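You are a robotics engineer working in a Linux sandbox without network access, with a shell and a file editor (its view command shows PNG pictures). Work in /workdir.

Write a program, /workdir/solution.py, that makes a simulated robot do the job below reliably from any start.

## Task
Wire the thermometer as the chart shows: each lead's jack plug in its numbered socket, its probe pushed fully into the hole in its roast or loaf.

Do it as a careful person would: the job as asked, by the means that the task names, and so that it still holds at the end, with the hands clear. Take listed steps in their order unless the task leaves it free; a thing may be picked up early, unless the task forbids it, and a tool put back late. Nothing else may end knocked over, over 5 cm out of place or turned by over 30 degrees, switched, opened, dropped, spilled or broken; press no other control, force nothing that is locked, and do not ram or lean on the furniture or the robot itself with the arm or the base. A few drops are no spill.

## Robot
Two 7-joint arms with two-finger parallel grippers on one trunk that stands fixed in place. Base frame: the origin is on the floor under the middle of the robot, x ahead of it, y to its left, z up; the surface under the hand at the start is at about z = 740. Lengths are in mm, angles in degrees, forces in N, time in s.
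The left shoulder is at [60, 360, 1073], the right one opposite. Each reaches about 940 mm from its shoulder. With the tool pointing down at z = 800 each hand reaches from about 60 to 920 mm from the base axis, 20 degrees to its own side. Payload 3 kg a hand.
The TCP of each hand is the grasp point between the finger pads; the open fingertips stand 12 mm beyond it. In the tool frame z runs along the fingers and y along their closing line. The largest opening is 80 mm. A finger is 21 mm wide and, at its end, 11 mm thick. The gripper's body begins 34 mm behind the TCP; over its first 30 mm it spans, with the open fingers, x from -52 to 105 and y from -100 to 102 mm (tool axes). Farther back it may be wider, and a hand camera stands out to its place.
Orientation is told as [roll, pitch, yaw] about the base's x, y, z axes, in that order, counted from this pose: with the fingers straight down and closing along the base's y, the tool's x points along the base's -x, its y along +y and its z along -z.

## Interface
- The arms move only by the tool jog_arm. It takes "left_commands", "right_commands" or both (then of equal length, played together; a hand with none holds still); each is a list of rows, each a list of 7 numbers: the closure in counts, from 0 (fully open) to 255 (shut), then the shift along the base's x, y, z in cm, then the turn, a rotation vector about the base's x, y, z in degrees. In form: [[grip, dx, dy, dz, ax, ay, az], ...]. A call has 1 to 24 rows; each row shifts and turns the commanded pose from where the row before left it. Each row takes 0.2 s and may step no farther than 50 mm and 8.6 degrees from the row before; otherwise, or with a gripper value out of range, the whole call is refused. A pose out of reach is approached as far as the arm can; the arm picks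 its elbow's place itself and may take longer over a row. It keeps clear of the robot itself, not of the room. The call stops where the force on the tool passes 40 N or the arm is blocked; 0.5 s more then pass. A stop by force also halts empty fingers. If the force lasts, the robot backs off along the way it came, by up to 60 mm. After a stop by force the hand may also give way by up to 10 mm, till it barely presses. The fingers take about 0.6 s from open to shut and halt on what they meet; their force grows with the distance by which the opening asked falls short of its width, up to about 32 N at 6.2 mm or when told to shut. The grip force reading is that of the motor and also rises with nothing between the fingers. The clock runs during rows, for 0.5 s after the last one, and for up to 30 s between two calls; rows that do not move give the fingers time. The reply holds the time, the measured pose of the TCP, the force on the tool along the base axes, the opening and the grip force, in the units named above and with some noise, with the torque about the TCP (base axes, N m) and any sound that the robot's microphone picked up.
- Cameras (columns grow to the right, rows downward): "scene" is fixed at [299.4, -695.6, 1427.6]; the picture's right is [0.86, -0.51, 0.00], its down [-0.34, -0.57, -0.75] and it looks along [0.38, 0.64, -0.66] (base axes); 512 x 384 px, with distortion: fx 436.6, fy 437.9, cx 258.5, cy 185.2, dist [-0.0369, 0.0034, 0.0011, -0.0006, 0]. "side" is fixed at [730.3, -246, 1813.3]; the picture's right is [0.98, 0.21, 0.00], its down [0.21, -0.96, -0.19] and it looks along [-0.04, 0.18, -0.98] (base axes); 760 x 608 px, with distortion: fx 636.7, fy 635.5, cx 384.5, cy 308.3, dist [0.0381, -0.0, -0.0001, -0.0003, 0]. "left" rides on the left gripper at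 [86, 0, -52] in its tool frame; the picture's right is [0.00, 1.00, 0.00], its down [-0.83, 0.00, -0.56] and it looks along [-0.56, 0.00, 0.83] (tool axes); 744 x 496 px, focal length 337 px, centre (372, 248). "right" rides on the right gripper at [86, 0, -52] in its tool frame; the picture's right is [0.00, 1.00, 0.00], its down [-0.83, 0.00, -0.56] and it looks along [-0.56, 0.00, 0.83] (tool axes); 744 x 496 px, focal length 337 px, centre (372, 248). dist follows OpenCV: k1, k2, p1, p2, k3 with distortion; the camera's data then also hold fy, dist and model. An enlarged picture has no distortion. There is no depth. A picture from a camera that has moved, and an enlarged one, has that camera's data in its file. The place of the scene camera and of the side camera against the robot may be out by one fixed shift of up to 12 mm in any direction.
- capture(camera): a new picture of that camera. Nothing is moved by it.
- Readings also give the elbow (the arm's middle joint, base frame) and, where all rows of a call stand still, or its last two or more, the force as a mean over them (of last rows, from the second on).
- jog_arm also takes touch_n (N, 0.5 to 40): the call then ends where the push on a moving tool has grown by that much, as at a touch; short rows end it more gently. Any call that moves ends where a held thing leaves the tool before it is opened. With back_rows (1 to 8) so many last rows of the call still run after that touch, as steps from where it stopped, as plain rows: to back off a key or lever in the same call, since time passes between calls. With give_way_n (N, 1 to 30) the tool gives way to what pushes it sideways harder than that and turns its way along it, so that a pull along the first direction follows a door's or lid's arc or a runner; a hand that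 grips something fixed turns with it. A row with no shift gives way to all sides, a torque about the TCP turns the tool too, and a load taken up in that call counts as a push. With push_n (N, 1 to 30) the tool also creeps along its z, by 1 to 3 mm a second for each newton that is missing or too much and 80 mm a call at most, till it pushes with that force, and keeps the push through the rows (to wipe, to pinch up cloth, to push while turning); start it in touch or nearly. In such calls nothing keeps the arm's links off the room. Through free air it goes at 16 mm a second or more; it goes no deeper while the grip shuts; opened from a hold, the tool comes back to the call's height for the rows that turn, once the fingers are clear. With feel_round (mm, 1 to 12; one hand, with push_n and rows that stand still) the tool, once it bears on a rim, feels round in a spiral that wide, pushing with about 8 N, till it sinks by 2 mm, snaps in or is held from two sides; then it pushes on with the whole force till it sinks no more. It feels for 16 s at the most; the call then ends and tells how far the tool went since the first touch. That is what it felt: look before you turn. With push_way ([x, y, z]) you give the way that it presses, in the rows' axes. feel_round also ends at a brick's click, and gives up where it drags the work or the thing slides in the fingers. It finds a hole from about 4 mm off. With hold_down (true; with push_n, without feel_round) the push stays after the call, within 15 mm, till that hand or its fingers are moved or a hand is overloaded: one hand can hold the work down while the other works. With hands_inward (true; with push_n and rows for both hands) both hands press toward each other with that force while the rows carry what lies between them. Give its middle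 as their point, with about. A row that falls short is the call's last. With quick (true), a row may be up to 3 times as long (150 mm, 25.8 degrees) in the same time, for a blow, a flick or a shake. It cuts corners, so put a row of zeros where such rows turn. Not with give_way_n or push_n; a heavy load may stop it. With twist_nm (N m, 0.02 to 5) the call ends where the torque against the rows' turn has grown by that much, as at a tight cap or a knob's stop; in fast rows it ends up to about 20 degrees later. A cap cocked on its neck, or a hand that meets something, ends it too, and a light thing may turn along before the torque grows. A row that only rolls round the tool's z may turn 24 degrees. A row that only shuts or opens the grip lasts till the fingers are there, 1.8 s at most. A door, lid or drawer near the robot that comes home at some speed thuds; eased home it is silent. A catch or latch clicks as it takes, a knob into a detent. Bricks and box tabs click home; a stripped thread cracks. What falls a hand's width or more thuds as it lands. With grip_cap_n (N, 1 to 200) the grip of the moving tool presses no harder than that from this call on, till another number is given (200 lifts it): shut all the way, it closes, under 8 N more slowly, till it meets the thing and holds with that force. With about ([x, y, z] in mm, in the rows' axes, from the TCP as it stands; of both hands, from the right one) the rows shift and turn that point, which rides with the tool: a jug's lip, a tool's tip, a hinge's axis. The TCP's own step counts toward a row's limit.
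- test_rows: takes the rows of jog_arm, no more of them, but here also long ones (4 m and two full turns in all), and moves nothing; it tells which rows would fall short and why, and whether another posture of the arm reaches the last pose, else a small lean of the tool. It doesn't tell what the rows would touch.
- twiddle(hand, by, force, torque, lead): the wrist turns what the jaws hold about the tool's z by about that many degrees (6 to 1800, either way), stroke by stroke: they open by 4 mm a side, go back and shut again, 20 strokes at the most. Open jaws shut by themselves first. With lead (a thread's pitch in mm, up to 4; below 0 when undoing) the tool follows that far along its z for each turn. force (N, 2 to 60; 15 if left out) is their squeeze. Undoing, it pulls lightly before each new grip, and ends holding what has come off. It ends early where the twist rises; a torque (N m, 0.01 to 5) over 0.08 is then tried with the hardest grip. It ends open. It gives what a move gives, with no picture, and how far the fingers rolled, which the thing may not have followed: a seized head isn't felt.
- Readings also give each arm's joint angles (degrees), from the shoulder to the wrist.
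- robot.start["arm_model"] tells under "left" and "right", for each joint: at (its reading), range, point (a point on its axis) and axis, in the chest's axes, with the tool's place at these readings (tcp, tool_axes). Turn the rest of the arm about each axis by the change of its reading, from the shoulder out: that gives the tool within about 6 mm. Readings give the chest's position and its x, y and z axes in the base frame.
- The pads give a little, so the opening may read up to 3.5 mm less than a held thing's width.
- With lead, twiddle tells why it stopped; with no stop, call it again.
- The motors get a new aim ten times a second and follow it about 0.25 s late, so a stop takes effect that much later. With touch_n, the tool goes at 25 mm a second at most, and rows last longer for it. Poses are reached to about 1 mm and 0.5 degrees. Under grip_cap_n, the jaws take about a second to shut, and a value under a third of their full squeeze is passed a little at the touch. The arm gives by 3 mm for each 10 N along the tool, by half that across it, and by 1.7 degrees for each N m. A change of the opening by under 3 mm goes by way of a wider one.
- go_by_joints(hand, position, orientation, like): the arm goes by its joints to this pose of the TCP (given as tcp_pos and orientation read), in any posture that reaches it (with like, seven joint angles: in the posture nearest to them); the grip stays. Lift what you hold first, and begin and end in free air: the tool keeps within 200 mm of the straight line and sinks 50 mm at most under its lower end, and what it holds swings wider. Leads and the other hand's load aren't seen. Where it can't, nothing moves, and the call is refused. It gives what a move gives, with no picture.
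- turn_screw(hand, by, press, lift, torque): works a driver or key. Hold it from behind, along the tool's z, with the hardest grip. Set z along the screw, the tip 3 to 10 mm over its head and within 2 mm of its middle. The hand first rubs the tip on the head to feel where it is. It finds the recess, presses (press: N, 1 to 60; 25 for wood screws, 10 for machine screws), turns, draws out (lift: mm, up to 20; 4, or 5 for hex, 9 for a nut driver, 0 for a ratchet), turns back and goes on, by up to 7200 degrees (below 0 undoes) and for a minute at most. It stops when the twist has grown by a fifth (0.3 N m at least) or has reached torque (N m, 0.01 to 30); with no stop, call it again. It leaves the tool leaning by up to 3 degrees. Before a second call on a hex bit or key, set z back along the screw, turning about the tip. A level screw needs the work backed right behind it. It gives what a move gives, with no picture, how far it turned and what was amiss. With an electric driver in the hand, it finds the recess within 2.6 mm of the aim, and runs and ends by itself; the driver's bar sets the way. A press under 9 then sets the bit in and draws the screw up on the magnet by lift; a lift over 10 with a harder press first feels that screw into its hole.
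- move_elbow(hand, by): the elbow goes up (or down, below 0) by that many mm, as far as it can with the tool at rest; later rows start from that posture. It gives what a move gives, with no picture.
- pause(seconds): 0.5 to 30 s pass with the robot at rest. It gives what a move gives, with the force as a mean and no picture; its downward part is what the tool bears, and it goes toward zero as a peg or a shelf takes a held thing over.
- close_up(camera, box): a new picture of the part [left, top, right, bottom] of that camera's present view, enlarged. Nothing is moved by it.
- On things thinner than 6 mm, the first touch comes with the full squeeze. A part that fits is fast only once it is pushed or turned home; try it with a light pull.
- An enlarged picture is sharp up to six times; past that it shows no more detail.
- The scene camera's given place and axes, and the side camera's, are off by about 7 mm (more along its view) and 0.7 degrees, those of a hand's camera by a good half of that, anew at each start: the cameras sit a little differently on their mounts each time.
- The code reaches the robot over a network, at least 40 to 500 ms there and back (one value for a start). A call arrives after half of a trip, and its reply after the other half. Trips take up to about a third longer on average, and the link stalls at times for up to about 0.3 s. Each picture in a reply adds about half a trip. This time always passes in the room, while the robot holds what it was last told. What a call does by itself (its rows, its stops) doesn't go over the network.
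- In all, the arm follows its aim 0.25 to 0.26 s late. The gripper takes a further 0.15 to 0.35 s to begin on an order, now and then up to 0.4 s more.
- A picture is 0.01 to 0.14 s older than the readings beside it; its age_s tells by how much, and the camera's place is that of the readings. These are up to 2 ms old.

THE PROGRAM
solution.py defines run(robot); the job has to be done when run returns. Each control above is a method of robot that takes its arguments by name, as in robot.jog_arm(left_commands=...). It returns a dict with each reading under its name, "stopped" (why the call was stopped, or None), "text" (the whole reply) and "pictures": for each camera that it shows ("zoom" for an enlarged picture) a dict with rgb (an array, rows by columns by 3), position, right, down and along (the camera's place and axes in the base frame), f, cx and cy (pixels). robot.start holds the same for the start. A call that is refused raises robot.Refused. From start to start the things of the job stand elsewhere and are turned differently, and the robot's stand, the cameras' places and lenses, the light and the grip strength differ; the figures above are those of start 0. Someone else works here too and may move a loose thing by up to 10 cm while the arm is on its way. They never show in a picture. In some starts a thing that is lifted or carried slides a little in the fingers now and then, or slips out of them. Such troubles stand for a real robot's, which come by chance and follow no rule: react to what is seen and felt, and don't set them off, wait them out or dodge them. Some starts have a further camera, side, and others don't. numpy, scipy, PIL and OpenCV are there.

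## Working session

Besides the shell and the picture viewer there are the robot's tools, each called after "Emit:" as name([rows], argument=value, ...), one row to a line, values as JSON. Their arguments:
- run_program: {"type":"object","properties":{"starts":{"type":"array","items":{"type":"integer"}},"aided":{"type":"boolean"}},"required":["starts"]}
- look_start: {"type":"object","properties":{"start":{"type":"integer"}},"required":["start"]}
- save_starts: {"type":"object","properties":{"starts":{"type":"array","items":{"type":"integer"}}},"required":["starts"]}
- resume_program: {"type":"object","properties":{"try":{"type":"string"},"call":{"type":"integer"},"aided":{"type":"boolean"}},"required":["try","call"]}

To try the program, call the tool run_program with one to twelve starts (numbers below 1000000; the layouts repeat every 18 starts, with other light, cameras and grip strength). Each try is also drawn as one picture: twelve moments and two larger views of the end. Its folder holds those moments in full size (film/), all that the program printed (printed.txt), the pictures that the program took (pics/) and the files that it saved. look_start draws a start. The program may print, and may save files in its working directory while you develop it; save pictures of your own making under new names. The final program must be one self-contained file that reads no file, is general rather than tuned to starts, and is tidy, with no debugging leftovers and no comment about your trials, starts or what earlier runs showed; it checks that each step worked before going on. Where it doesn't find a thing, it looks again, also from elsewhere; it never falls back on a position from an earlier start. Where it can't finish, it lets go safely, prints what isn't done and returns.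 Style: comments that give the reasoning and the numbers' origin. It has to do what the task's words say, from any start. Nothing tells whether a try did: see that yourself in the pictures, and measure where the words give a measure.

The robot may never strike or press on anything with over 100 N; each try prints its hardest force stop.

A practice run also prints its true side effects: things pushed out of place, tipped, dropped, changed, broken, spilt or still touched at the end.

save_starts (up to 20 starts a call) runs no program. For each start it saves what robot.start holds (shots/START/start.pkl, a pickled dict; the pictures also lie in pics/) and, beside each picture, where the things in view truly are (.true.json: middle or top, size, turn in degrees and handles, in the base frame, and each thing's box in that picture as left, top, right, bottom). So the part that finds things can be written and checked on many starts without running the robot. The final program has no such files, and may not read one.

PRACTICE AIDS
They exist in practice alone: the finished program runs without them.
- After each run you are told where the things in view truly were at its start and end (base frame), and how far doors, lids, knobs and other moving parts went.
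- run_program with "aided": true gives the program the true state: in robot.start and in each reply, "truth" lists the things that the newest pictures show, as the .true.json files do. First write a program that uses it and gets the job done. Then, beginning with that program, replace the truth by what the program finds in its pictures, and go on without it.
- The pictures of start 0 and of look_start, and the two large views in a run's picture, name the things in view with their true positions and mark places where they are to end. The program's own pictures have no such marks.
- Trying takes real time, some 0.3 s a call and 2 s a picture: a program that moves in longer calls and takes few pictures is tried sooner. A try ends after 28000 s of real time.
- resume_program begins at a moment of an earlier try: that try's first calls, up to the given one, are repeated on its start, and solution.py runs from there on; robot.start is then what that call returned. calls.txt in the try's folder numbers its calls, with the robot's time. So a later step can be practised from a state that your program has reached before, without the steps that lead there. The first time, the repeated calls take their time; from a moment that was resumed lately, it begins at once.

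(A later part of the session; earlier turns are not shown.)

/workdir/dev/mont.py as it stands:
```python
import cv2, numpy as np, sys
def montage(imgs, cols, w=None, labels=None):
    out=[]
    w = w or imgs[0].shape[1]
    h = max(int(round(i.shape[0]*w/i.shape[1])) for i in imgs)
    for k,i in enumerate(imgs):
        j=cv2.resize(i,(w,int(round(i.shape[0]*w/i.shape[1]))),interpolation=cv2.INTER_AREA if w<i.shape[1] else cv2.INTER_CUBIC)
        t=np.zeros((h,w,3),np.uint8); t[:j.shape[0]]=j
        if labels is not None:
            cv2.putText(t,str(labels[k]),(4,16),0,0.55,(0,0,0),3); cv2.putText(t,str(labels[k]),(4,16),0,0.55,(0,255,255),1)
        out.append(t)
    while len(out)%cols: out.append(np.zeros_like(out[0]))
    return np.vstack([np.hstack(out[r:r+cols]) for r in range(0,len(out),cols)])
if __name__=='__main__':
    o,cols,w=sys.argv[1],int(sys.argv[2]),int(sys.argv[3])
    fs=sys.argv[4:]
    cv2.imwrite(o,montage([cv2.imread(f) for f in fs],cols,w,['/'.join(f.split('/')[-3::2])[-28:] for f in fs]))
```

```bash
cd /workdir && ls && ls dev dev/src && wc -l dev/src/* && cat dev/build.sh && cat dev/dbg.py && cat dev/show.py
```

```text
__pycache__
dev
pics
runs
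shots
solution.py
start0
view
dev:
L.py
ba.py
build.sh
cam.py
dbg.py
e1.py
e10.py
e11.py
e12.py
e13.py
e14.py
e15.py
e16.py
e17.py
e2.py
e3.py
e4.py
e5.py
e6.py
e7.py
e8.py
e9.py
lib0.py
mont.py
mounts.pkl
ortho0.py
show.py
showlog.py
src
tri.py
truth.py
wander.py
x1.py

dev/src:
a_geom.py
b_calib.py
c_fix.py
d_ends.py
e_robot.py
f_skills.py
g_plan.py
  144 dev/src/a_geom.py
   56 dev/src/b_calib.py
  207 dev/src/c_fix.py
  258 dev/src/d_ends.py
  107 dev/src/e_robot.py
  266 dev/src/f_skills.py
  263 dev/src/g_plan.py
 1301 total
#!/bin/sh
cd /workdir; cat dev/src/*.py > solution.py; [ "$1" = final ] || cat dev/dbg.py >> solution.py; python3 -m py_compile solution.py && wc -l solution.py


# ================= development harness (not part of the final file) =================
import pickle as _pk, traceback as _tb, sys as _sys
np.set_printoptions(precision=1, suppress=True, linewidth=200)
_LOG=[]; _PICS=[]; _TRUTH={}; _N=[0]; _STATE={}
def _log(*a): _LOG.append(f"[{_N[0]}] "+" ".join(str(x) for x in a))
def _caller(k=2):
    names=[f.name for f in _tb.extract_stack()[:-k] if f.name not in('<module>','run','_run','work','w','<lambda>','_run_code','run_path','_run_module_code','_run_module_as_main')]
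    return ">".join(names[-4:])
class _Proxy:
    def __init__(s,r): s._r=r; s.start=r.start; s.Refused=r.Refused
    def __getattr__(s,n):
        f=getattr(s._r,n)
        def w(**k):
            r=f(**k); _N[0]+=1
            for t in r.get('truth') or []: _TRUTH[t['name']]=t
            if n=='jog_arm':
                h='left' if 'left_commands' in k else 'right'; rows=np.array(k[h+'_commands']); o={a:(np.round(b,1).tolist()) for a,b in k.items() if 'commands' not in a}
                key=_STATE.get('key'); t=_TRUTH.get(key) if 'truth' in r else None
                _log(_caller(),h[0],len(rows),'g',int(rows[0,0]),rows[:,1:4].sum(0)*10,rows[:,4:].sum(0).round(),o or '','->',r[h+'_tcp_pos'],r[h+'_orientation'],'F',r.get(h+'_mean force') or r[h+'_wrist_force'],'w',r[h+'_gripper_width'],(r['stopped'] or '')[:60],r.get('heard') or '',
                     *[f"{a}: {b}"[:150] for a,b in r.items() if 'reach' in a],*(['T',t['centre'],t['tilt']] if t else []))
            if n=='test_rows': _log('test',[(a[:5],b[:120]) for a,b in r.items() if 'short' in a])
            return r
        return w
def _keep(view,tag):
    for p in _PICS[-3:]:
        if p['view'] is view: return p
    _PICS.append(dict(view=view,n=_N[0],tag=tag,lines=[])); return _PICS[-1]
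_View=View.__init__
def _vi(s,picture,mount):
    _View(s,picture,mount); _keep(s,_caller(2)); 
View.__init__=_vi
_fe=fit_end
def fit_end(view,end,spread,reach,hidden):
    e,q=_fe(view,end,spread,reach,hidden); p=_keep(view,'')
    for c in (e.shape.corners,e.shape.boot): p['lines'].append(cv2.convexHull(view.project(e.place(c)).astype(np.float32))[:,0])
    p['lines'].append(view.project(e.tip)+np.array([[-2,0],[0,2],[2,0],[0,-2]]))
    p.setdefault('fits',[]).append((end.colour,end.shape.name,end.at,end.axes,spread,reach,q))
    t=_TRUTH.get(e.colour+(' jack plug' if e.shape is PLUG else ' probe')); h=e.into(view.tcp,view.tool)
    if 'find' not in _caller(1): _log('  fit',e,e.at,'yaw %.1f up %.1f q %.2f'%(e.yaw,e.nose_up,q),'tool',h.at,'lean %.1f'%np.degrees(np.arcsin(h.way[2])),*(['err',(e.at+e.way*(3 if e.shape is PLUG else 20)-t['centre'])@frame(e.yaw),t['tilt']] if t else []))
    return e,q
_fc=fit_circles
def fit_circles(view,target,offsets,radius,*a):
    t,q=_fc(view,target,offsets,radius,*a); p=_keep(view,''); an=np.linspace(0,6.283,24)
    for o in offsets: p['lines'].append(view.project(t.at+np.c_[0*an,o+radius*np.cos(an),radius*np.sin(an)]@t.axes.T))
    _log('  circ',t.at,'yaw %.1f q %.2f'%(t.yaw,q)); return t,q
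def _wrap(cls,name,f):
    g=getattr(cls,name)
    def w(s,*a,**k):
        r=g(s,*a,**k); f(s,r,*a); return r
    setattr(cls,name,w)
def _chosen(s,r,survey,loose):
    _log('LOOSE',*[f"{e} {e.at[:2].round()} {e.yaw:.0f} {np.round(s.clutter(e,survey,loose),2).tolist()};" for e in loose])
    if r: _STATE['key']=r[0].colour+(' jack plug' if r[0].shape is PLUG else ' probe'); _log('CHOOSE',*r)
_wrap(Wiring,'choose',_chosen)
_wrap(Insertion,'measure',lambda s,r,*a:_log('  off',r[0],'twist',r[1]))
_wrap(Wiring,'look_round',lambda s,r:_log('CHART',s.chart,[(h.mount) for h in s.hands.values()],{n:(h.at,round(h.yaw,1)) for n,h in s.holes.items()}))
_print=print
def print(*a): _log('PRINT',*a); _print(f"[{_N[0]}]",*a)
_run=run
def run(robot):
    try: _run(_Proxy(robot))
    finally:
        open('log.txt','w').write("\n".join(_LOG)+"\n")
        for p in _PICS:
            v=p.pop('view'); p['jpg']=cv2.imencode('.jpg',v.rgb[:,:,::-1],[cv2.IMWRITE_JPEG_QUALITY,95])[1]; p['cam']={k:x for k,x in v.__dict__.items() if k!='rgb'}
        _pk.dump(_PICS,open('pics.pkl','wb'))
"""show.py RUN 'calls' [cols] [width]: pictures taken at these call numbers (a-b ranges) with overlays"""
import pickle,sys,cv2,glob,numpy as np
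sys.path.insert(0,'/workdir/dev')
from mont import montage
ims=[];lab=[]
args=sys.argv[1:]; cols=3; w=620
if args[-1].startswith('c'): cols=int(args.pop()[1:]); w=min(744,1860//cols)
for run,sel in zip(args[::2],args[1::2]):
    P=pickle.load(open(sorted(glob.glob(f'/workdir/runs/*{run}'))[-1]+'/pics.pkl','rb'))
    if sel.startswith('@'): pick=[p for p in P if sel[1:] in p['tag']]
    else:
        R=[tuple(map(int,(s.split('-')*2)[:2])) for s in sel.split(',')]; pick=[p for p in P if any(a<=p['n']<=b for a,b in R)]
    for p in pick:
        im=cv2.imdecode(p['jpg'],1)
        for l in p['lines']: cv2.polylines(im,[(np.array(l)*16).astype(np.int32)],True,(255,255,0),1,cv2.LINE_AA,4)
        ims.append(im); lab.append(f"{run} {p['n']} {p['tag'][-40:]}")
cv2.imwrite('/workdir/view/a.png',montage(ims[:30],cols,w,lab)); print(len(ims))
```

```bash
cd /workdir && cat dev/src/a_geom.py dev/src/b_calib.py dev/src/c_fix.py
```

```text
"""Wire a four-probe thermometer as its chart shows.

For every lead the jack plug goes into its numbered socket, then the probe into the hole of
its roast.  All is seen with the two hand cameras.  Lengths are in mm, angles in degrees,
forces in N; positions are in the base frame unless a name or comment says otherwise.
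"""
import itertools

import cv2
import numpy as np
from scipy.optimize import least_squares, linear_sum_assignment
from scipy.spatial.transform import Rotation

TABLE = 740.0                                   # height of the table top, as given
UP = np.array([0.0, 0.0, 1.0])
HANDS = ("left", "right")
SIDE = {"left": 1, "right": -1}

# The hand camera in the tool frame, as given; the columns are right, down and along.
CAMERA_AT = np.array([86.0, 0.0, -52.0])
CAMERA_AXES = np.array([[0, 1, 0], [-0.8272, 0, -0.5619], [-0.5619, 0, 0.8272]]).T
PICTURE, FOCAL = np.array([744.0, 496.0]), 337.0
FINGERS_DOWN = np.diag([-1.0, 1.0, -1.0])       # the tool's axes at orientation [0, 0, 0]


class Trouble(Exception):
    """A step did not work; the caller looks again and tries anew."""


# ------------------------------------------------------------------------------ geometry

def unit(v):
    return v / np.linalg.norm(v, axis=-1, keepdims=True)


def turn(vector):
    """Rotation matrix of a rotation vector in degrees."""
    return Rotation.from_rotvec(np.array(vector, float), degrees=True).as_matrix()


def turn_between(a, b):
    """Rotation vector (degrees, base axes) that takes orientation a to b."""
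    return Rotation.from_matrix(b @ a.T).as_rotvec(degrees=True)


def frame(yaw, nose_up=0.0, roll=0.0):
    """Axes of a thing whose x points along `yaw` and rises by `nose_up`."""
    return Rotation.from_euler("xyz", [roll, -nose_up, yaw], degrees=True).as_matrix()


def heading(v):
    return np.degrees(np.arctan2(v[1], v[0]))


def wrap(angle):
    return (angle + 180) % 360 - 180


def sample(image, uv):
    """Bilinear values of an image at an array of pixel positions."""
    flat = uv.reshape(-1, 2).astype(np.float32)
    count = len(flat)
    flat = np.resize(flat, (-(-count // 256), 256, 2))      # remap wants a 2-D grid
    values = cv2.remap(image, flat, None, cv2.INTER_LINEAR, borderMode=cv2.BORDER_REPLICATE)
    return values.reshape((-1,) + image.shape[2:])[:count].reshape(uv.shape[:-1] + image.shape[2:])


def blur(image, sigma):
    return cv2.GaussianBlur(image.astype(np.float32), (0, 0), sigma)


class View:
    """A hand camera's picture with the pose of the camera and of its tool.

    `mount` is the camera's error on its mount: a shift in the tool frame and a turn."""

    def __init__(self, picture, mount):
        self.rgb = np.ascontiguousarray(picture["rgb"])
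        self.f = float(picture["f"])
        self.centre = np.array([picture["cx"], picture["cy"]]) - 0.5    # as a pixel index
        given = np.column_stack([picture[k] for k in ("right", "down", "along")])
        self.tool = Rotation.from_matrix(given @ CAMERA_AXES.T).as_matrix()
        self.tcp = np.array(picture["position"]) - self.tool @ CAMERA_AT
        self.eye = self.tcp + self.tool @ (CAMERA_AT + mount[:3])
        self.axes = self.tool @ CAMERA_AXES @ turn(mount[3:])

    def project(self, points):
        local = (points - self.eye) @ self.axes
        return self.centre + self.f * local[..., :2] / np.maximum(local[..., 2:], 1.0)

    def ray(self, uv):
        flat = (np.asarray(uv, float) - self.centre) / self.f
        return unit(np.concatenate([flat, np.ones_like(flat[..., :1])], -1) @ self.axes.T)

    def meet(self, uv, point, normal):
        """Where the rays through `uv` meet a plane."""
        ray = self.ray(uv)
        return self.eye + ray * (((point - self.eye) @ normal) / (ray @ normal))[..., None]

    def scale(self, point):
        """Pixels to the mm at a point."""
        return self.f / ((point - self.eye) @ self.axes[:, 2])

    def shows(self, uv, margin=0):
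        size = np.array(self.rgb.shape[1::-1])
        return ((uv >= margin) & (uv <= size - 1 - margin)).all(-1)


def fit_edges(outline, strength, start, spread, reaches):
    """Fit a model's outline to edges in a picture.

    outline(x) gives a function from parameters to the pixels of the outline's points as
    chosen at x, their outward normals in the picture, and a label for each.
    strength(uv, labels) rates the gaps between neighbouring samples along those normals
    as edges.  Each round searches a shorter way (`reaches`, pixels).  `spread` is the
    prior's standard deviation about zero.  Returns the parameters and the share of
    the outline that ended on an edge."""
    x = np.array(start, float)
    for reach in reaches:
        pixels, normals, labels = outline(x)
        if len(normals) < 12:
            return x, 0.0
        steps = np.arange(-int(reach) - 1, int(reach) + 2.0)
        base = pixels(x)
        edge = strength(base[:, None] + steps[None, :, None] * normals[:, None], labels)
        gaps = steps[1:] - 0.5
        best = 1 + (edge * np.exp(-0.5 * (gaps / reach) ** 2))[:, 1:-1].argmax(1)
        before, peak, after = (edge[np.arange(len(edge)), best + k] for k in (-1, 0, 1))
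        vertex = 0.5 * (before - after) / np.minimum(before - 2 * peak + after, -1e-6)
        found = base + (gaps[best] + np.clip(vertex, -0.5, 0.5))[:, None] * normals
        weight = np.clip(peak, 0, 1)
        noise = max(0.7, reach / 5)

        def misses(p):
            return ((pixels(p) - found) * normals).sum(1)

        def residuals(p):
            # A Cauchy loss on the edges alone: clutter must not outvote the prior.
            miss = misses(p) / noise
            robust = np.sign(miss) * np.sqrt(np.log1p(miss ** 2) * weight)
            return np.concatenate([robust, p / spread])

        x = least_squares(residuals, x, x_scale=spread, max_nfev=12).x
    return x, float(np.mean((np.abs(misses(x)) < 1.5 * noise + 0.5) & (peak > 0.4)))


# ------------------------------------------------------------------- the hand's own shape

# Where a finger's dark pad meets its white link, measured in the hand cameras' pictures:
# two lines in the tool frame, with y counted outward from the pad's face.
PAD_SEAMS = np.array([[[8.0, 9.4, -4.0], [8.0, 9.27, 10.0]],
                      [[-7.0, 7.89, -5.0], [7.0, 7.89, -5.0]]])
# A finger as two convex pieces, the tip and the link that flares out to the hand.
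FINGER = [np.array([[x, y, z] for x in (-8.6, 8.6) for y, z in piece]) for piece in (
    [(0, -5.3), (0, 11), (13.6, 11), (14.6, -5.3)],
    [(7.4, -4.6), (15.5, -4.6), (34, -34), (21, -34)])]


def fill_hull(mask, uv):
    cv2.fillConvexPoly(mask, cv2.convexHull(np.clip(uv, -9999, 9999).round().astype(np.int32)), 1)


def finger_mask(view, opening):
    """The pixels that the hand's own fingers cover."""
    mask = np.zeros(view.rgb.shape[:2], np.uint8)
    for piece, side in itertools.product(FINGER, (1, -1)):
        points = (piece + [0, opening / 2, 0]) * [1, side, 1]
        fill_hull(mask, view.project(view.tcp + points @ view.tool.T))
    return mask


def calibrate(picture, opening):
    """The camera's error on its mount, from where the pad seams lie in its picture."""
    grey = blur(np.log(picture["rgb"].mean(2) + 20), 0.8)
    along = np.linspace(0, 1, 14)[:, None]
    seam = np.concatenate([a + (b - a) * along for a, b in PAD_SEAMS]) + [0, opening / 2, 0]
    points = np.concatenate([seam, seam * [1, -1, 1]])
    outward = np.sign(points * [0, 1, 0])
    centre = np.array([picture["cx"], picture["cy"]]) - 0.5

    def pixels(shift, tilt, points=points):
        local = (points - CAMERA_AT - shift) @ (CAMERA_AXES @ turn(tilt))
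        return centre + picture["f"] * local[..., :2] / local[..., 2:]

    # The mount is out by about 2.5 mm across the view and 5 mm along it: first try every
    # shift up to four or five times that.
    across, ahead = np.arange(-10, 10.1, 0.7), np.arange(-25, 25.1, 1.4)
    shifts = np.array(list(itertools.product(across, across, ahead)))[:, None] @ CAMERA_AXES.T
    light, dark = (sample(grey, pixels(shifts, np.zeros(3), (points + s * outward)[::2]))
                   for s in (0.8, -0.8))
    shift = shifts[np.clip(light - dark, -1, 1).sum(1).argmax(), 0]

    def outline(x):
        lines = pixels(x[:3], x[3:]).reshape(4, -1, 2)
        normals = np.repeat(unit(lines[:, -1] - lines[:, 0])[:, ::-1] * [1, -1], len(along), 0)
        normals *= np.sign(normals[:, :1]) * outward[:, 1:2]
        return lambda p: pixels(p[:3], p[3:]), normals, None

    return fit_edges(outline, lambda uv, _: np.diff(sample(grey, uv)) / 0.08,
                     np.r_[shift, 0, 0, 0], np.array([5, 5, 5, 0.2, 0.2, 0.2]), (5, 3, 2))


# ------------------------------------------------------------------------------- colours

COLOURS = ("blue", "yellow", "green", "red")

# (log red/green, log blue/green) of each food's cut face, and of its icon on the chart.
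# Such ratios hardly change with the brightness; the colour cast shifts them by under 0.1.
FOOD_FACES = {"pork roast": (0.48, -0.16), "meat loaf": (0.41, -0.39),
              "bread loaf": (0.28, -0.56), "beef roast": (0.89, -0.19)}
FOOD_ICONS = {"pork roast": (0.35, -0.09), "meat loaf": (0.38, -0.39),
              "bread loaf": (0.24, -0.56), "beef roast": (0.85, -0.1)}


def ratios(rgb):
    log = np.log(np.asarray(rgb, np.float32) + 10)      # the offset tames noise in the dark
    return log[..., 0] - log[..., 1], log[..., 2] - log[..., 1]


def tint(rgb, colour):
    """How surely each pixel has a lead's colour, 0 to 1.

    In the two ratios the wood lies near (0.3, -0.3), blue at (-0.4, 0.5), yellow at
    (0.1, -0.9), green at (-0.65, -0.45) and red at (0.95, -0.1); each ramp lies between
    the colour and both wood and grey."""
    a, b = ratios(rgb)
    if colour == "blue":
        ramp = (np.minimum(b, 0.6 * (b - a)) - 0.13) / 0.15
    elif colour == "yellow":
        ramp = (-b - np.maximum(1.3 * a, -3 * a) - 0.2) / 0.2
    elif colour == "green":
        ramp = (np.minimum(-a, 0.1 - b) - 0.08) / 0.18
    else:
        ramp = (np.minimum(a + 0.9 * b, a - 0.1) - 0.2) / 0.22
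    return np.clip(ramp, 0, 1)


def name_foods(colours, prototypes):
    """Give each of up to four colours its own food; also the worst mismatch."""
    cost = np.linalg.norm(np.column_stack(ratios(colours))[:, None] - list(prototypes.values()), axis=2)
    rows, columns = linear_sum_assignment(cost ** 2)
    return [list(prototypes)[c] for c in columns], cost[rows, columns].max()


# ----------------------------------------------------------------------------- the chart

def read_chart(view):
    """[(colour, food)] for sockets 1 to 4, or None.

    The chart's rows are numbered from the top.  Each draws a lead on white paper as two
    blocks of its colour joined by a thin line, with the food's icon beyond the second."""
    # The camera's "down" is the room's up, so the picture is turned round to be upright.
    rgb = np.ascontiguousarray(view.rgb[::-1, ::-1])
    paper = (np.hypot(*ratios(rgb)) < 0.33).astype(np.float32)
    drawings = []
    for colour in COLOURS:
        mask = cv2.morphologyEx((tint(rgb, colour) > 0.6).astype(np.uint8), cv2.MORPH_OPEN, np.ones((7, 3)))
        _, _, boxes, middles = cv2.connectedComponentsWithStats(mask)
        blocks = [(middle, box[2]) for box, middle in zip(boxes[1:], middles[1:])
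                  if box[4] > 0.6 * box[2] * box[3]
                  and sample(paper, middle + [[0, 0.5 * box[3] + 3], [0, -0.5 * box[3] - 3]]).min() > 0.5]
        drawings.append([(a, b - a) for (a, width), (b, other) in itertools.permutations(blocks, 2)
                         if 0.5 < width / other < 2 and 2.5 * width < b[0] - a[0] < 9 * width
                         and abs(b[1] - a[1]) < 0.25 * (b[0] - a[0])][:12])

    def disorder(rows):
        """The four drawings are alike and evenly stacked."""
        starts, spans = np.array(sorted(rows, key=lambda row: row[0][1])).transpose(1, 0, 2)
        return (np.ptp(spans, axis=0) + np.ptp(np.diff(starts, axis=0), axis=0)).sum() / spans[0, 0]

    rows = min(itertools.product(*drawings), key=disorder, default=None)
    if rows is None or disorder(rows) > 0.6:
        return None
    # The icon's lower half has the colour of the food's inside; its middle lies about
    # half the blocks' spacing beyond the second block.
    patch = np.array(list(itertools.product(np.linspace(1.35, 1.7, 41), (0.04, 0.07, 0.1))))
    icons = [np.percentile(sample(rgb, start + patch @ [span, [-span[1], span[0]]]), 20, axis=0)
             for start, span in rows]       # the darker pixels: white strings cross one icon
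    foods, mismatch = name_foods(icons, FOOD_ICONS)
    if mismatch > 0.45:
        return None
    return [(COLOURS[k], foods[k]) for k in np.argsort([start[1] for start, _ in rows])]


# --------------------------------------------------------------------- sockets and holes

SOCKET_HEIGHT, HOLE_HEIGHT = TABLE + 47, TABLE + 44.5   # both measured by triangulation
SOCKET_OFFSETS = np.array([57.0, 19.0, -19.0, -57.0])   # sockets 1 to 4, to the left
RING_RADIUS = 8.2                                       # the light ring round a socket
HOLE_RADIUS = 2.3                                       # the dark of a food's hole
HOLE_SPACING = 140.0                                    # between the two foods of a tin


class Target:
    """A socket or a hole: its mouth and the heading into it."""

    def __init__(self, at, yaw):
        self.at, self.yaw = np.array(at, float), float(yaw)

    @property
    def axes(self):
        return frame(self.yaw)


def fit_circles(view, target, offsets, radius, light_inside, spread, reach, hidden=None):
    """Refine a target from circles on its upright face, `offsets` to the left of it.

    `spread`: how far it may be out (ahead, left, up, heading); `reach`: mm to search."""
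    grey = blur(np.log(view.rgb.max(2) + 20.0), 0.8)
    angles = np.linspace(0, 2 * np.pi, 36, endpoint=False)
    spokes = np.tile(np.column_stack([0 * angles, np.cos(angles), np.sin(angles)]), (len(offsets), 1))
    centres = np.repeat(np.outer(offsets, [0, 1, 0]), len(angles), 0)
    sign = -1 if light_inside else 1

    def moved(x):
        return Target(target.at + target.axes @ x[:3], target.yaw + x[3])

    def pixels(x, radius, keep=slice(None)):
        there = moved(x)
        return view.project(there.at + (centres + radius * spokes)[keep] @ there.axes.T)

    def in_sight(uv):
        return view.shows(uv, 3) & (True if hidden is None else sample(hidden, uv) == 0)

    # Slide the pattern over the picture first: the edge fit only finds its way from near by.
    scale = view.scale(target.at)
    steps = np.arange(-reach, reach + 0.1, 0.5)
    slides = np.array(list(itertools.product([0], steps, steps)))
    shifts = (view.project(target.at + slides @ target.axes.T) - view.project(target.at))[:, None]
    inner, outer = (pixels(np.zeros(4), radius + d) + shifts for d in (-0.3 * radius, 0.3 * radius))
    contrast = np.clip(sign * (sample(grey, outer) - sample(grey, inner)), -0.5, 0.5)
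    slide = slides[(contrast * (in_sight(inner) & in_sight(outer))).sum(1).argmax()]

    def outline(x):
        keep = in_sight(pixels(x, radius - 0.5)) & in_sight(pixels(x, radius + 0.5))
        normals = unit(pixels(x, radius + 0.5, keep) - pixels(x, radius, keep))
        return lambda p: pixels(p, radius, keep), normals, None

    x, quality = fit_edges(outline, lambda uv, _: sign * np.diff(sample(grey, uv)) / 0.08, np.r_[slide, 0],
                           np.array(spread, float), [max(2, k * scale) for k in (1.2, 0.7, 0.4)])
    return moved(x), quality


def find_thermometer(view, opening):
    """The middle of the row of sockets, or None.

    The face's pattern (four light rings under a light display, on a dark case) is tried at
    every place and heading within the arms' reach; the best is refined on the rings."""
    ring = [(y + dy, dz) for y in SOCKET_OFFSETS for dy, dz in ((5, 0), (-5, 0), (0, 5), (0, -5))]
    light = ring + [(y, z) for y in (-66, -22, 22, 66) for z in (39, 62)]
    dark = [(y, z) for y in (-76, -38, 0, 38, 76) for z in (0, 18)] + [(y, -15) for y in SOCKET_OFFSETS]
    dark += [(y, 50) for y in (-79, 79)] + [(y, 74) for y in (-50, 0, 50)]
    pattern = np.array([(0, y, z) for y, z in light + dark], float)
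    grey = blur(np.log(view.rgb.min(2) + 20.0), 1.0)
    grey[finger_mask(view, opening) > 0] = np.median(grey)
    places = np.array(list(itertools.product(np.arange(620, 900, 4.0), view.eye[1] + np.arange(-320, 320, 3.0),
                                             [SOCKET_HEIGHT])), np.float32)
    best, found = 0.35, None        # the rings are over twice as bright as the case
    for yaw in range(-30, 31, 5):
        values = sample(grey, view.project(places[:, None] + pattern @ frame(yaw).T))
        # The darkest light points against the lightest dark ones, allowing a few hidden.
        score = (np.percentile(values[:, :len(light)], 20, axis=1)
                 - np.percentile(values[:, len(light):], 80, axis=1))
        score += 0.3 * (values[:, :len(light)].mean(1) - values[:, len(light):].mean(1))
        if score.max() > best:
            best, found = score.max(), Target(places[score.argmax()], yaw)
    if found is None:
        return None
    found, quality = fit_circles(view, found, SOCKET_OFFSETS, RING_RADIUS, True, (8, 8, 1.5, 8), 2)
    return found if quality > 0.35 else None


def find_holes(view):
    """[(place, colour of the face)] of the dark spots on evenly coloured food."""
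    grey = np.log(view.rgb.max(2) + 10.0)
    size = HOLE_RADIUS * view.f / np.hypot(230, view.eye[2] - HOLE_HEIGHT)
    spots = blur(grey, 1.6 * size) - blur(grey, 0.6 * size)
    peaks = np.argwhere((spots > 0.1) & (spots == cv2.dilate(spots, np.ones((9, 9)))))[:, ::-1]
    angles = np.linspace(0, 2 * np.pi, 16, endpoint=False)
    circle = np.column_stack([0 * angles, np.cos(angles), np.sin(angles)])
    holes = []
    for uv in peaks:
        at = view.meet(uv, UP * HOLE_HEIGHT, UP)
        if not view.eye[0] + 100 < at[0] < 920:
            continue
        around = sample(view.rgb, view.project(at + np.concatenate([6 * circle, 10 * circle])))
        colour = np.median(around, 0)
        level = np.log(around.max(1) + 10.0)
        if np.ptp(level) < 0.4 and level.min() - grey[uv[1], uv[0]] > 0.25 and ratios(colour)[0] > 0.12:
            hole, quality = fit_circles(view, Target(at, 0), [0], HOLE_RADIUS, False, (9, 9, 0.05, 0.1), 1)
            if quality > 0.6:
                holes.append((hole.at, colour))
    return holes


def pair_holes(holes):
    """The two holes of one tin as [(target, colour)], or None.  Both foods stand with
    their cut faces in one plane, so the line between the holes gives the heading."""
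    def misfit(pair):
        across = pair[0][0] - pair[1][0]
        return abs(np.linalg.norm(across) - HOLE_SPACING) + 1000 * (across[1] < 0.7 * HOLE_SPACING)

    pair = min(itertools.permutations(holes, 2), key=misfit, default=None)
    if pair is None or misfit(pair) > 15:
        return None
    yaw = heading(pair[0][0] - pair[1][0]) - 90
    return [(Target(at, yaw), colour) for at, colour in pair]
```

```bash
cd /workdir && cat dev/src/d_ends.py dev/src/e_robot.py
```

```text
# ------------------------------------------------------------------- the ends of a lead

class Shape:
    """A lead's end: an eight-sided coloured body with a metal point ahead and a black boot
    behind.  The sizes were measured in the pictures."""

    def __init__(self, name, body, radius, point):
        self.name, self.body, self.radius, self.point = name, body, radius, point

        def rings(sides, *sections):
            angles = np.arange(sides) * 2 * np.pi / sides
            return np.array([(x, r * np.cos(a), r * np.sin(a)) for x, r in sections for a in angles])

        # Corners about the body's middle, x toward the point.
        self.corners = rings(8, (-body / 2, radius), (body / 2, radius))
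        self.boot = rings(16, (-body / 2, 3.97), (-body / 2 - 8, 2.6))
        self.lying = TABLE + radius - 0.3       # height of the axis on the table


PLUG = Shape("plug", body=28, radius=6.32, point=14)
PROBE = Shape("probe", body=44, radius=7.33, point=48)


class End:
    """A plug or a probe at a pose: `at` is the middle of its body."""

    def __init__(self, colour, shape, at, axes):
        self.colour, self.shape, self.at, self.axes = colour, shape, np.array(at, float), axes

    def __str__(self):
        return f"{self.colour} {self.shape.name}"

    @property
    def way(self):
        return self.axes[:, 0]

    @property
    def yaw(self):
        return heading(self.way)

    @property
    def nose_up(self):
        return np.degrees(np.arcsin(self.way[2]))

    @property
    def tip(self):
        return self.at + self.way * (self.shape.body / 2 + self.shape.point)

    def place(self, local):
        return self.at + local @ self.axes.T

    def posed(self, at, axes):
        return End(self.colour, self.shape, at, axes)

    def out_of(self, origin, axes):
        """A pose told in a frame (the tool's), now told in the base frame."""
        return self.posed(origin + axes @ self.at, axes @ self.axes)

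    def into(self, origin, axes):
        return self.posed((self.at - origin) @ axes, axes.T @ self.axes)


def blackness(rgb):
    return np.clip((115 - rgb.max(2).astype(np.float32)) / 50, 0, 1)


def fit_end(view, end, spread, reach, hidden):
    """Fit the outlines of an end's body and boot to a picture.

    `spread`: how far `end` may be out (ahead, left, up in mm; heading, nose up in degrees);
    `reach`: mm to search across the line of sight.  Returns the end and the fit's quality."""
    scale = view.scale(end.at)
    coloured = blur(tint(view.rgb, end.colour), 0.7)
    black = blur(blackness(view.rgb), 0.7) * (1 - coloured)
    layers = np.dstack([coloured, black])
    shades = blur(np.log(view.rgb + 20.0), 0.7)
    level = frame(end.yaw)

    def moved(x):
        rotation = turn(UP * x[3]) @ turn(-level[:, 1] * x[4])
        return end.posed(end.at + level @ x[:3], rotation @ end.axes @ turn([x[5], 0, 0]))

    def silhouette(x):
        """Points of both outlines in the end's own frame, with normals and the part's number."""
        there, parts = moved(x), []
        for label, corners in enumerate((end.shape.corners, end.shape.boot)):
            uv = view.project(there.place(corners)).astype(np.float32)
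            hull = cv2.convexHull(uv, returnPoints=False)[:, 0]
            for a, b in zip(hull, np.roll(hull, -1)):
                side = uv[b] - uv[a]
                count = int(np.linalg.norm(side) / scale + 0.5)     # a point to the mm
                for share in (np.arange(count) + 0.5) / max(count, 1):
                    parts.append(np.r_[corners[a] + share * (corners[b] - corners[a]), side[1], -side[0], label])
        parts = np.array(parts)
        points, normals, labels = parts[:, :3], unit(parts[:, 3:5]), parts[:, 5].astype(int)
        uv = view.project(there.place(points))
        # The nearer part covers the other's outline, and the cable covers both.
        boot_nearer = (view.eye - there.place(end.shape.boot[0])) @ there.way < 0
        cable = np.array([(x - end.shape.body / 2, y, z) for x in (-7, -18) for y in (-2, 2) for z in (-2, 2)])
        keep = np.ones(len(uv), bool)
        for cover, covered in ((end.shape.boot, labels == 0), (cable, labels >= 0)) if boot_nearer else (
                (end.shape.corners, labels == 1), (cable, labels == 1)):
            hull = cv2.convexHull(view.project(there.place(cover)).astype(np.float32))
            keep &= ~covered | [cv2.pointPolygonTest(hull, (float(u), float(v)), False) < 0 for u, v in uv]
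        return points[keep], normals[keep], labels[keep]

    def in_sight(uv):
        return view.shows(uv, 2) & (sample(hidden, uv) == 0)

    def pick(values, labels):
        """Each outline point's own layer: colour for the body, black for the boot."""
        return np.where(labels == 0, values[..., 0], values[..., 1])

    # Slide the outline over the picture first: the edge fit only finds its way from near by.
    points, normals, labels = silhouette(np.zeros(6))
    sight = unit(end.at - view.eye)
    across = unit(np.cross(sight, view.axes[:, 1]))
    steps = np.linspace(-reach, reach, 2 * int(min(reach / 0.5, 30)) + 1)
    slides = np.array(list(itertools.product(steps, steps))) @ [across, np.cross(sight, across)]
    uv = view.project(end.place(points) + slides[:, None])
    inner, outer = (uv + normals * max(1.5, scale) * s for s in (-1, 1))
    fill = pick(sample(layers, inner), labels) * in_sight(inner)
    spill = pick(sample(layers, outer), labels) * in_sight(outer)
    start = np.r_[slides[((fill - spill) @ np.where(labels == 0, 1, 0.5)).argmax()] @ level, 0, 0, 0]

    def outline(x):
        points, normals, labels = silhouette(x)
        keep = in_sight(view.project(moved(x).place(points)) + normals * 0.4 * scale)
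        return lambda p: view.project(moved(p).place(points[keep])), normals[keep], labels[keep]

    def strength(uv, labels):
        """A change of shade counts where the part's colour ends."""
        layer = pick(sample(layers, uv), labels[:, None])
        layer = np.pad(layer, ((0, 0), (2, 2)), mode="edge")
        change = np.linalg.norm(np.diff(sample(shades, uv), axis=1), axis=2)
        return np.clip(layer[:, :-5] - layer[:, 5:], 0, 1) * change / 0.1

    reaches = [max(2.0, k * scale) for k in (2.0, 1.5, 1.0, 0.7, 0.4, 0.4)]
    x, quality = fit_edges(outline, strength, start, np.r_[spread, 20.0], reaches)
    return moved(x), quality


# ------------------------------------------------------------------ room for the hand

class Block:
    """An upright box on the table that the hand must keep off: `ahead` is its range along
    the target's heading, `half` its half width."""

    def __init__(self, name, target, ahead, half, top):
        self.name, self.axes, self.top = name, target.axes, top
        self.middle = np.r_[target.at[:2], TABLE] + self.axes[:, 0] * np.mean(ahead)
        self.half = np.array([np.ptp(ahead) / 2, half, top - TABLE])

    def distance(self, points):
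        """Of the nearest point; below zero where one is inside."""
        out = np.abs((points - self.middle) @ self.axes) - self.half
        return (np.linalg.norm(np.maximum(out, 0), axis=1) + np.minimum(out.max(1), 0)).min()

    def corners(self):
        return self.middle + np.array(list(itertools.product((-1, 1), (-1, 1), (0, 1)))) * self.half @ self.axes.T


def box_points(*ranges):
    return np.array(list(itertools.product(*(np.linspace(a, b, int((b - a) / 11) + 2) for a, b in ranges))))


# The gripper in the tool frame, found by touching the table with it at many tilts: the wide
# body, a narrow housing that stands out opposite the camera, and the camera.
GRIPPER = np.concatenate([box_points((-24, 24), (-102, 102), (-100, -34)),
                          box_points((-52.5, -24), (-20, 20), (-100, -45)),
                          box_points((76, 98), (-25, 25), (-80, -44))])
HOUSING_CORNER = np.array([-52.5, 0, -45])


def clearance(tcp, tool, opening, blocks):
    """The least distance between the hand at this pose and the blocks."""
    finger = np.concatenate(FINGER + [(FINGER[1] + FINGER[1][::-1]) / 2]) + [0, opening / 2, 0]
    points = tcp + np.concatenate([GRIPPER, finger, finger * [1, -1, 1]]) @ tool.T
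    return min(block.distance(points) for block in blocks)


# ------------------------------------------------------------- the table seen from above

def grid(*values):
    return np.array(list(itertools.product(*values)), float)


class Survey:
    """The leads on the table, from one picture by each hand."""

    def __init__(self, views, blocks):
        self.views, self.hidden, self.tints, self.black = views, [], [], []
        for view in views:
            hidden = finger_mask(view, 80)
            for block in blocks:        # the foods have the leads' colours too
                fill_hull(hidden, view.project(block.corners()))
            self.hidden.append(hidden)
            self.tints.append({colour: tint(view.rgb, colour) * (1 - hidden) for colour in COLOURS})
            self.black.append(blackness(view.rgb) * (1 - hidden))

    def nearest(self, point):
        return int(np.argmin([abs(view.eye[1] - point[1]) for view in self.views]))

    def colour_at(self, colour, points):
        uv = [view.project(points) for view in self.views]
        values = [sample(tints[colour], at) * view.shows(at) for tints, view, at in zip(self.tints, self.views, uv)]
        away = [np.abs(points[..., 1] - view.eye[1]) for view in self.views]
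        return np.choose(np.argmin(away, 0), values)

    def guesses(self, colour, shape):
        """[(score, end)]: the best places for this end, best first."""
        sides = [view.eye[1] for view in self.views]
        xs, ys = np.arange(440, 860, 2.0), np.arange(min(sides) - 340, max(sides) + 340, 2.0)
        places = np.stack(np.meshgrid(xs, ys, [shape.lying], indexing="ij"), -1)[:, :, 0]
        flat = self.colour_at(colour, places)
        # Wider than a cable (3.8 mm), yet no large patch such as a chopping board.
        places = places[(cv2.blur(flat, (5, 5)) > 0.6) & (cv2.blur(flat, (19, 19)) < 0.6)]
        half, r = shape.body / 2, shape.radius
        parts = [grid(np.linspace(2 - half, half - 2, 9), (-0.55 * r, 0, 0.55 * r), [0]),   # the body
                 grid(np.linspace(-half, half, 7), (-r - 3.5, r + 3.5), [0]),               # beside it
                 grid([half + 3, half + 6, -half - 3], (-4, 4), (-r, r)),                   # past its ends
                 grid([-half - 3, -half - 5, -half - 7], [0], [0]),                         # the boot
                 grid([-half - 13, -half - 18], (-3, -1, 1, 3), [-2])]                      # the cable
        cuts = np.cumsum([len(part) for part in parts])[:-1]
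        found = []
        for k, view in enumerate(self.views):
            own = np.array([p for p in places if self.nearest(p) == k]).reshape(-1, 3)
            for yaw in range(0, 360 * bool(len(own)), 8):
                uv = view.project(own[:, None] + np.concatenate(parts) @ frame(yaw).T)
                body, beside, past, boot, cable = np.split(sample(self.tints[k][colour], uv), cuts, axis=1)
                boot = (sample(self.black[k], uv[:, cuts[2]:cuts[3]]) * (1 - boot)).max(1)
                # Seen aslant, either the top or the bottom rim of an end face lengthens the body.
                past = past.reshape(len(own), -1, 2).min(2).mean(1)
                score = (2 * body.mean(1) - 1 - 0.5 * beside.mean(1) - past
                         + 0.3 * boot + 0.2 * cable.reshape(len(own), 2, -1).max(2).mean(1))
                found += [(score[i], own[i], yaw) for i in np.argsort(-score)[:40] if score[i] > 0.3]
        best = []
        for score, at, yaw in sorted(found, key=lambda f: -f[0]):
            if len(best) < 3 and all(np.linalg.norm(at - other.at) > 25 for _, other in best):
                best.append((score, End(colour, shape, at, frame(yaw))))
        return best

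    def find(self, colour, shapes):
        """The loose ends of one lead; one that can't be seen is left out."""
        def worth(choice):
            ends = [end for _, end in choice if end]
            clash = len(ends) == 2 and np.linalg.norm(ends[0].at - ends[1].at) < 16
            return sum(score for score, _ in choice) - 9 * clash

        options = [self.guesses(colour, shape) + [(0.5, None)] for shape in shapes]
        ends = []
        for _, end in max(itertools.product(*options), key=worth):
            if end:
                k = self.nearest(end.at)
                ends.append(fit_end(self.views[k], end, (3, 3, 1, 5, 3), 1, self.hidden[k])[0])
        return ends


# ----------------------------------------------------------------------------- the robot

def tool_pose(yaw, lean, roll=0.0):
    """The tool's axes with the fingers leaning ahead by `lean` toward the heading `yaw`,
    rolled about that heading.  The camera then looks along the heading from behind."""
    return frame(yaw, 0, roll) @ frame(0, lean) @ FINGERS_DOWN


class Hand:
    """One arm with its gripper and camera."""

    def __init__(self, robot, name, latest):
        self.robot, self.name, self.latest = robot, name, latest
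        self.mount = np.zeros(6)
        self.grip = self.counts(self.opening)

    def read(self, key):
        return self.latest[f"{self.name}_{key}"]

    @property
    def tcp(self):
        return np.array(self.read("tcp_pos"), float)

    @property
    def tool(self):
        return Rotation.from_euler("xyz", self.read("orientation"), degrees=True).as_matrix() @ FINGERS_DOWN

    @property
    def opening(self):
        return float(self.read("gripper_width"))

    @staticmethod
    def counts(opening):
        return int(np.clip(round(255 * (1 - opening / 80)), 0, 255))

    def play(self, steps, **options):
        """Send steps [dx, dy, dz (mm), turn (degrees)]; the reply of the last call."""
        rows = [[self.grip, *(float(v) / 10 for v in s[:3]), *map(float, s[3:])] for s in steps]
        heard = []
        for first in range(0, len(rows), 24):
            reply = self.robot.jog_arm(**{self.name + "_commands": rows[first:first + 24]}, **options)
            self.latest.update(reply)
            heard.append(str(reply.get("heard") or ""))
            if "left the tool" in (reply["stopped"] or ""):
                raise Trouble("it slipped out of the fingers")
            if reply["stopped"]:
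                break
        return dict(reply, heard=" ".join(heard))

    def shift(self, by, rotation=(0, 0, 0), step=45.0, settle=0, **options):
        """A straight move from where the hand is.  Long moves ease in and out, since the
        arm lags behind its aim and would otherwise still be swinging at the end."""
        whole = np.r_[by, rotation].astype(float)
        rows = max(np.linalg.norm(whole[:3]) / step, np.linalg.norm(whole[3:]) / min(8.0, step / 3), 1e-6)
        if rows <= 1 or step < 5:
            shares = np.ones(int(np.ceil(rows)))
        else:
            shares = np.r_[0.5, np.ones(int(np.ceil(rows - 1))), 0.5, 0.2]
        steps = np.outer(shares / shares.sum(), whole)
        return self.play(list(steps) + [np.zeros(6)] * settle, **options)

    def go(self, position, tool=None, **options):
        rotation = (0, 0, 0) if tool is None else turn_between(self.tool, tool)
        return self.shift(position - self.tcp, rotation, **options)

    def open_to(self, opening, **options):
        self.grip = self.counts(opening)
        return self.play([np.zeros(6)] * 2, **options)

    def picture(self, box=None):
        if box is None:
            reply = self.robot.capture(camera=self.name)
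        else:
            reply = self.robot.close_up(camera=self.name, box=[int(round(v)) for v in box])
        return next(iter(reply["pictures"].values()))

    def look(self, box=None):
        return View(self.picture(box), self.mount)

    def look_at(self, point, width):
        """An enlarged picture, `width` pixels of the whole one wide, about a point."""
        local = ((point - self.tcp) @ self.tool - CAMERA_AT - self.mount[:3]) @ CAMERA_AXES
        size = np.array([width, width * PICTURE[1] / PICTURE[0]])
        corner = np.clip(PICTURE / 2 + FOCAL * local[:2] / local[2] - size / 2, 0, PICTURE - size)
        return self.look([*corner, *(corner + size)])

    def aim_camera(self, eye, lean):
        tool = tool_pose(0, lean)
        self.go(np.array(eye, float) - tool @ CAMERA_AT, tool, settle=1)

    def force(self):
        """The force on the tool, as a mean over rows that stand still."""
        self.play([np.zeros(6)] * 4)
        return np.array(self.read("mean force"), float)

    def reaches(self, poses):
        """Whether the arm can go through these poses from where it is."""
        path = [(self.tcp, self.tool)] + poses
        rows = [[self.grip, *map(float, (b - a) / 10), *map(float, turn_between(ra, rb))]
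                for (a, ra), (b, rb) in zip(path, path[1:])]
        try:
            reply = self.robot.test_rows(**{self.name + "_commands": rows})
        except self.robot.Refused:
            return False
        return f"{self.name} hand would fall short" not in reply
```

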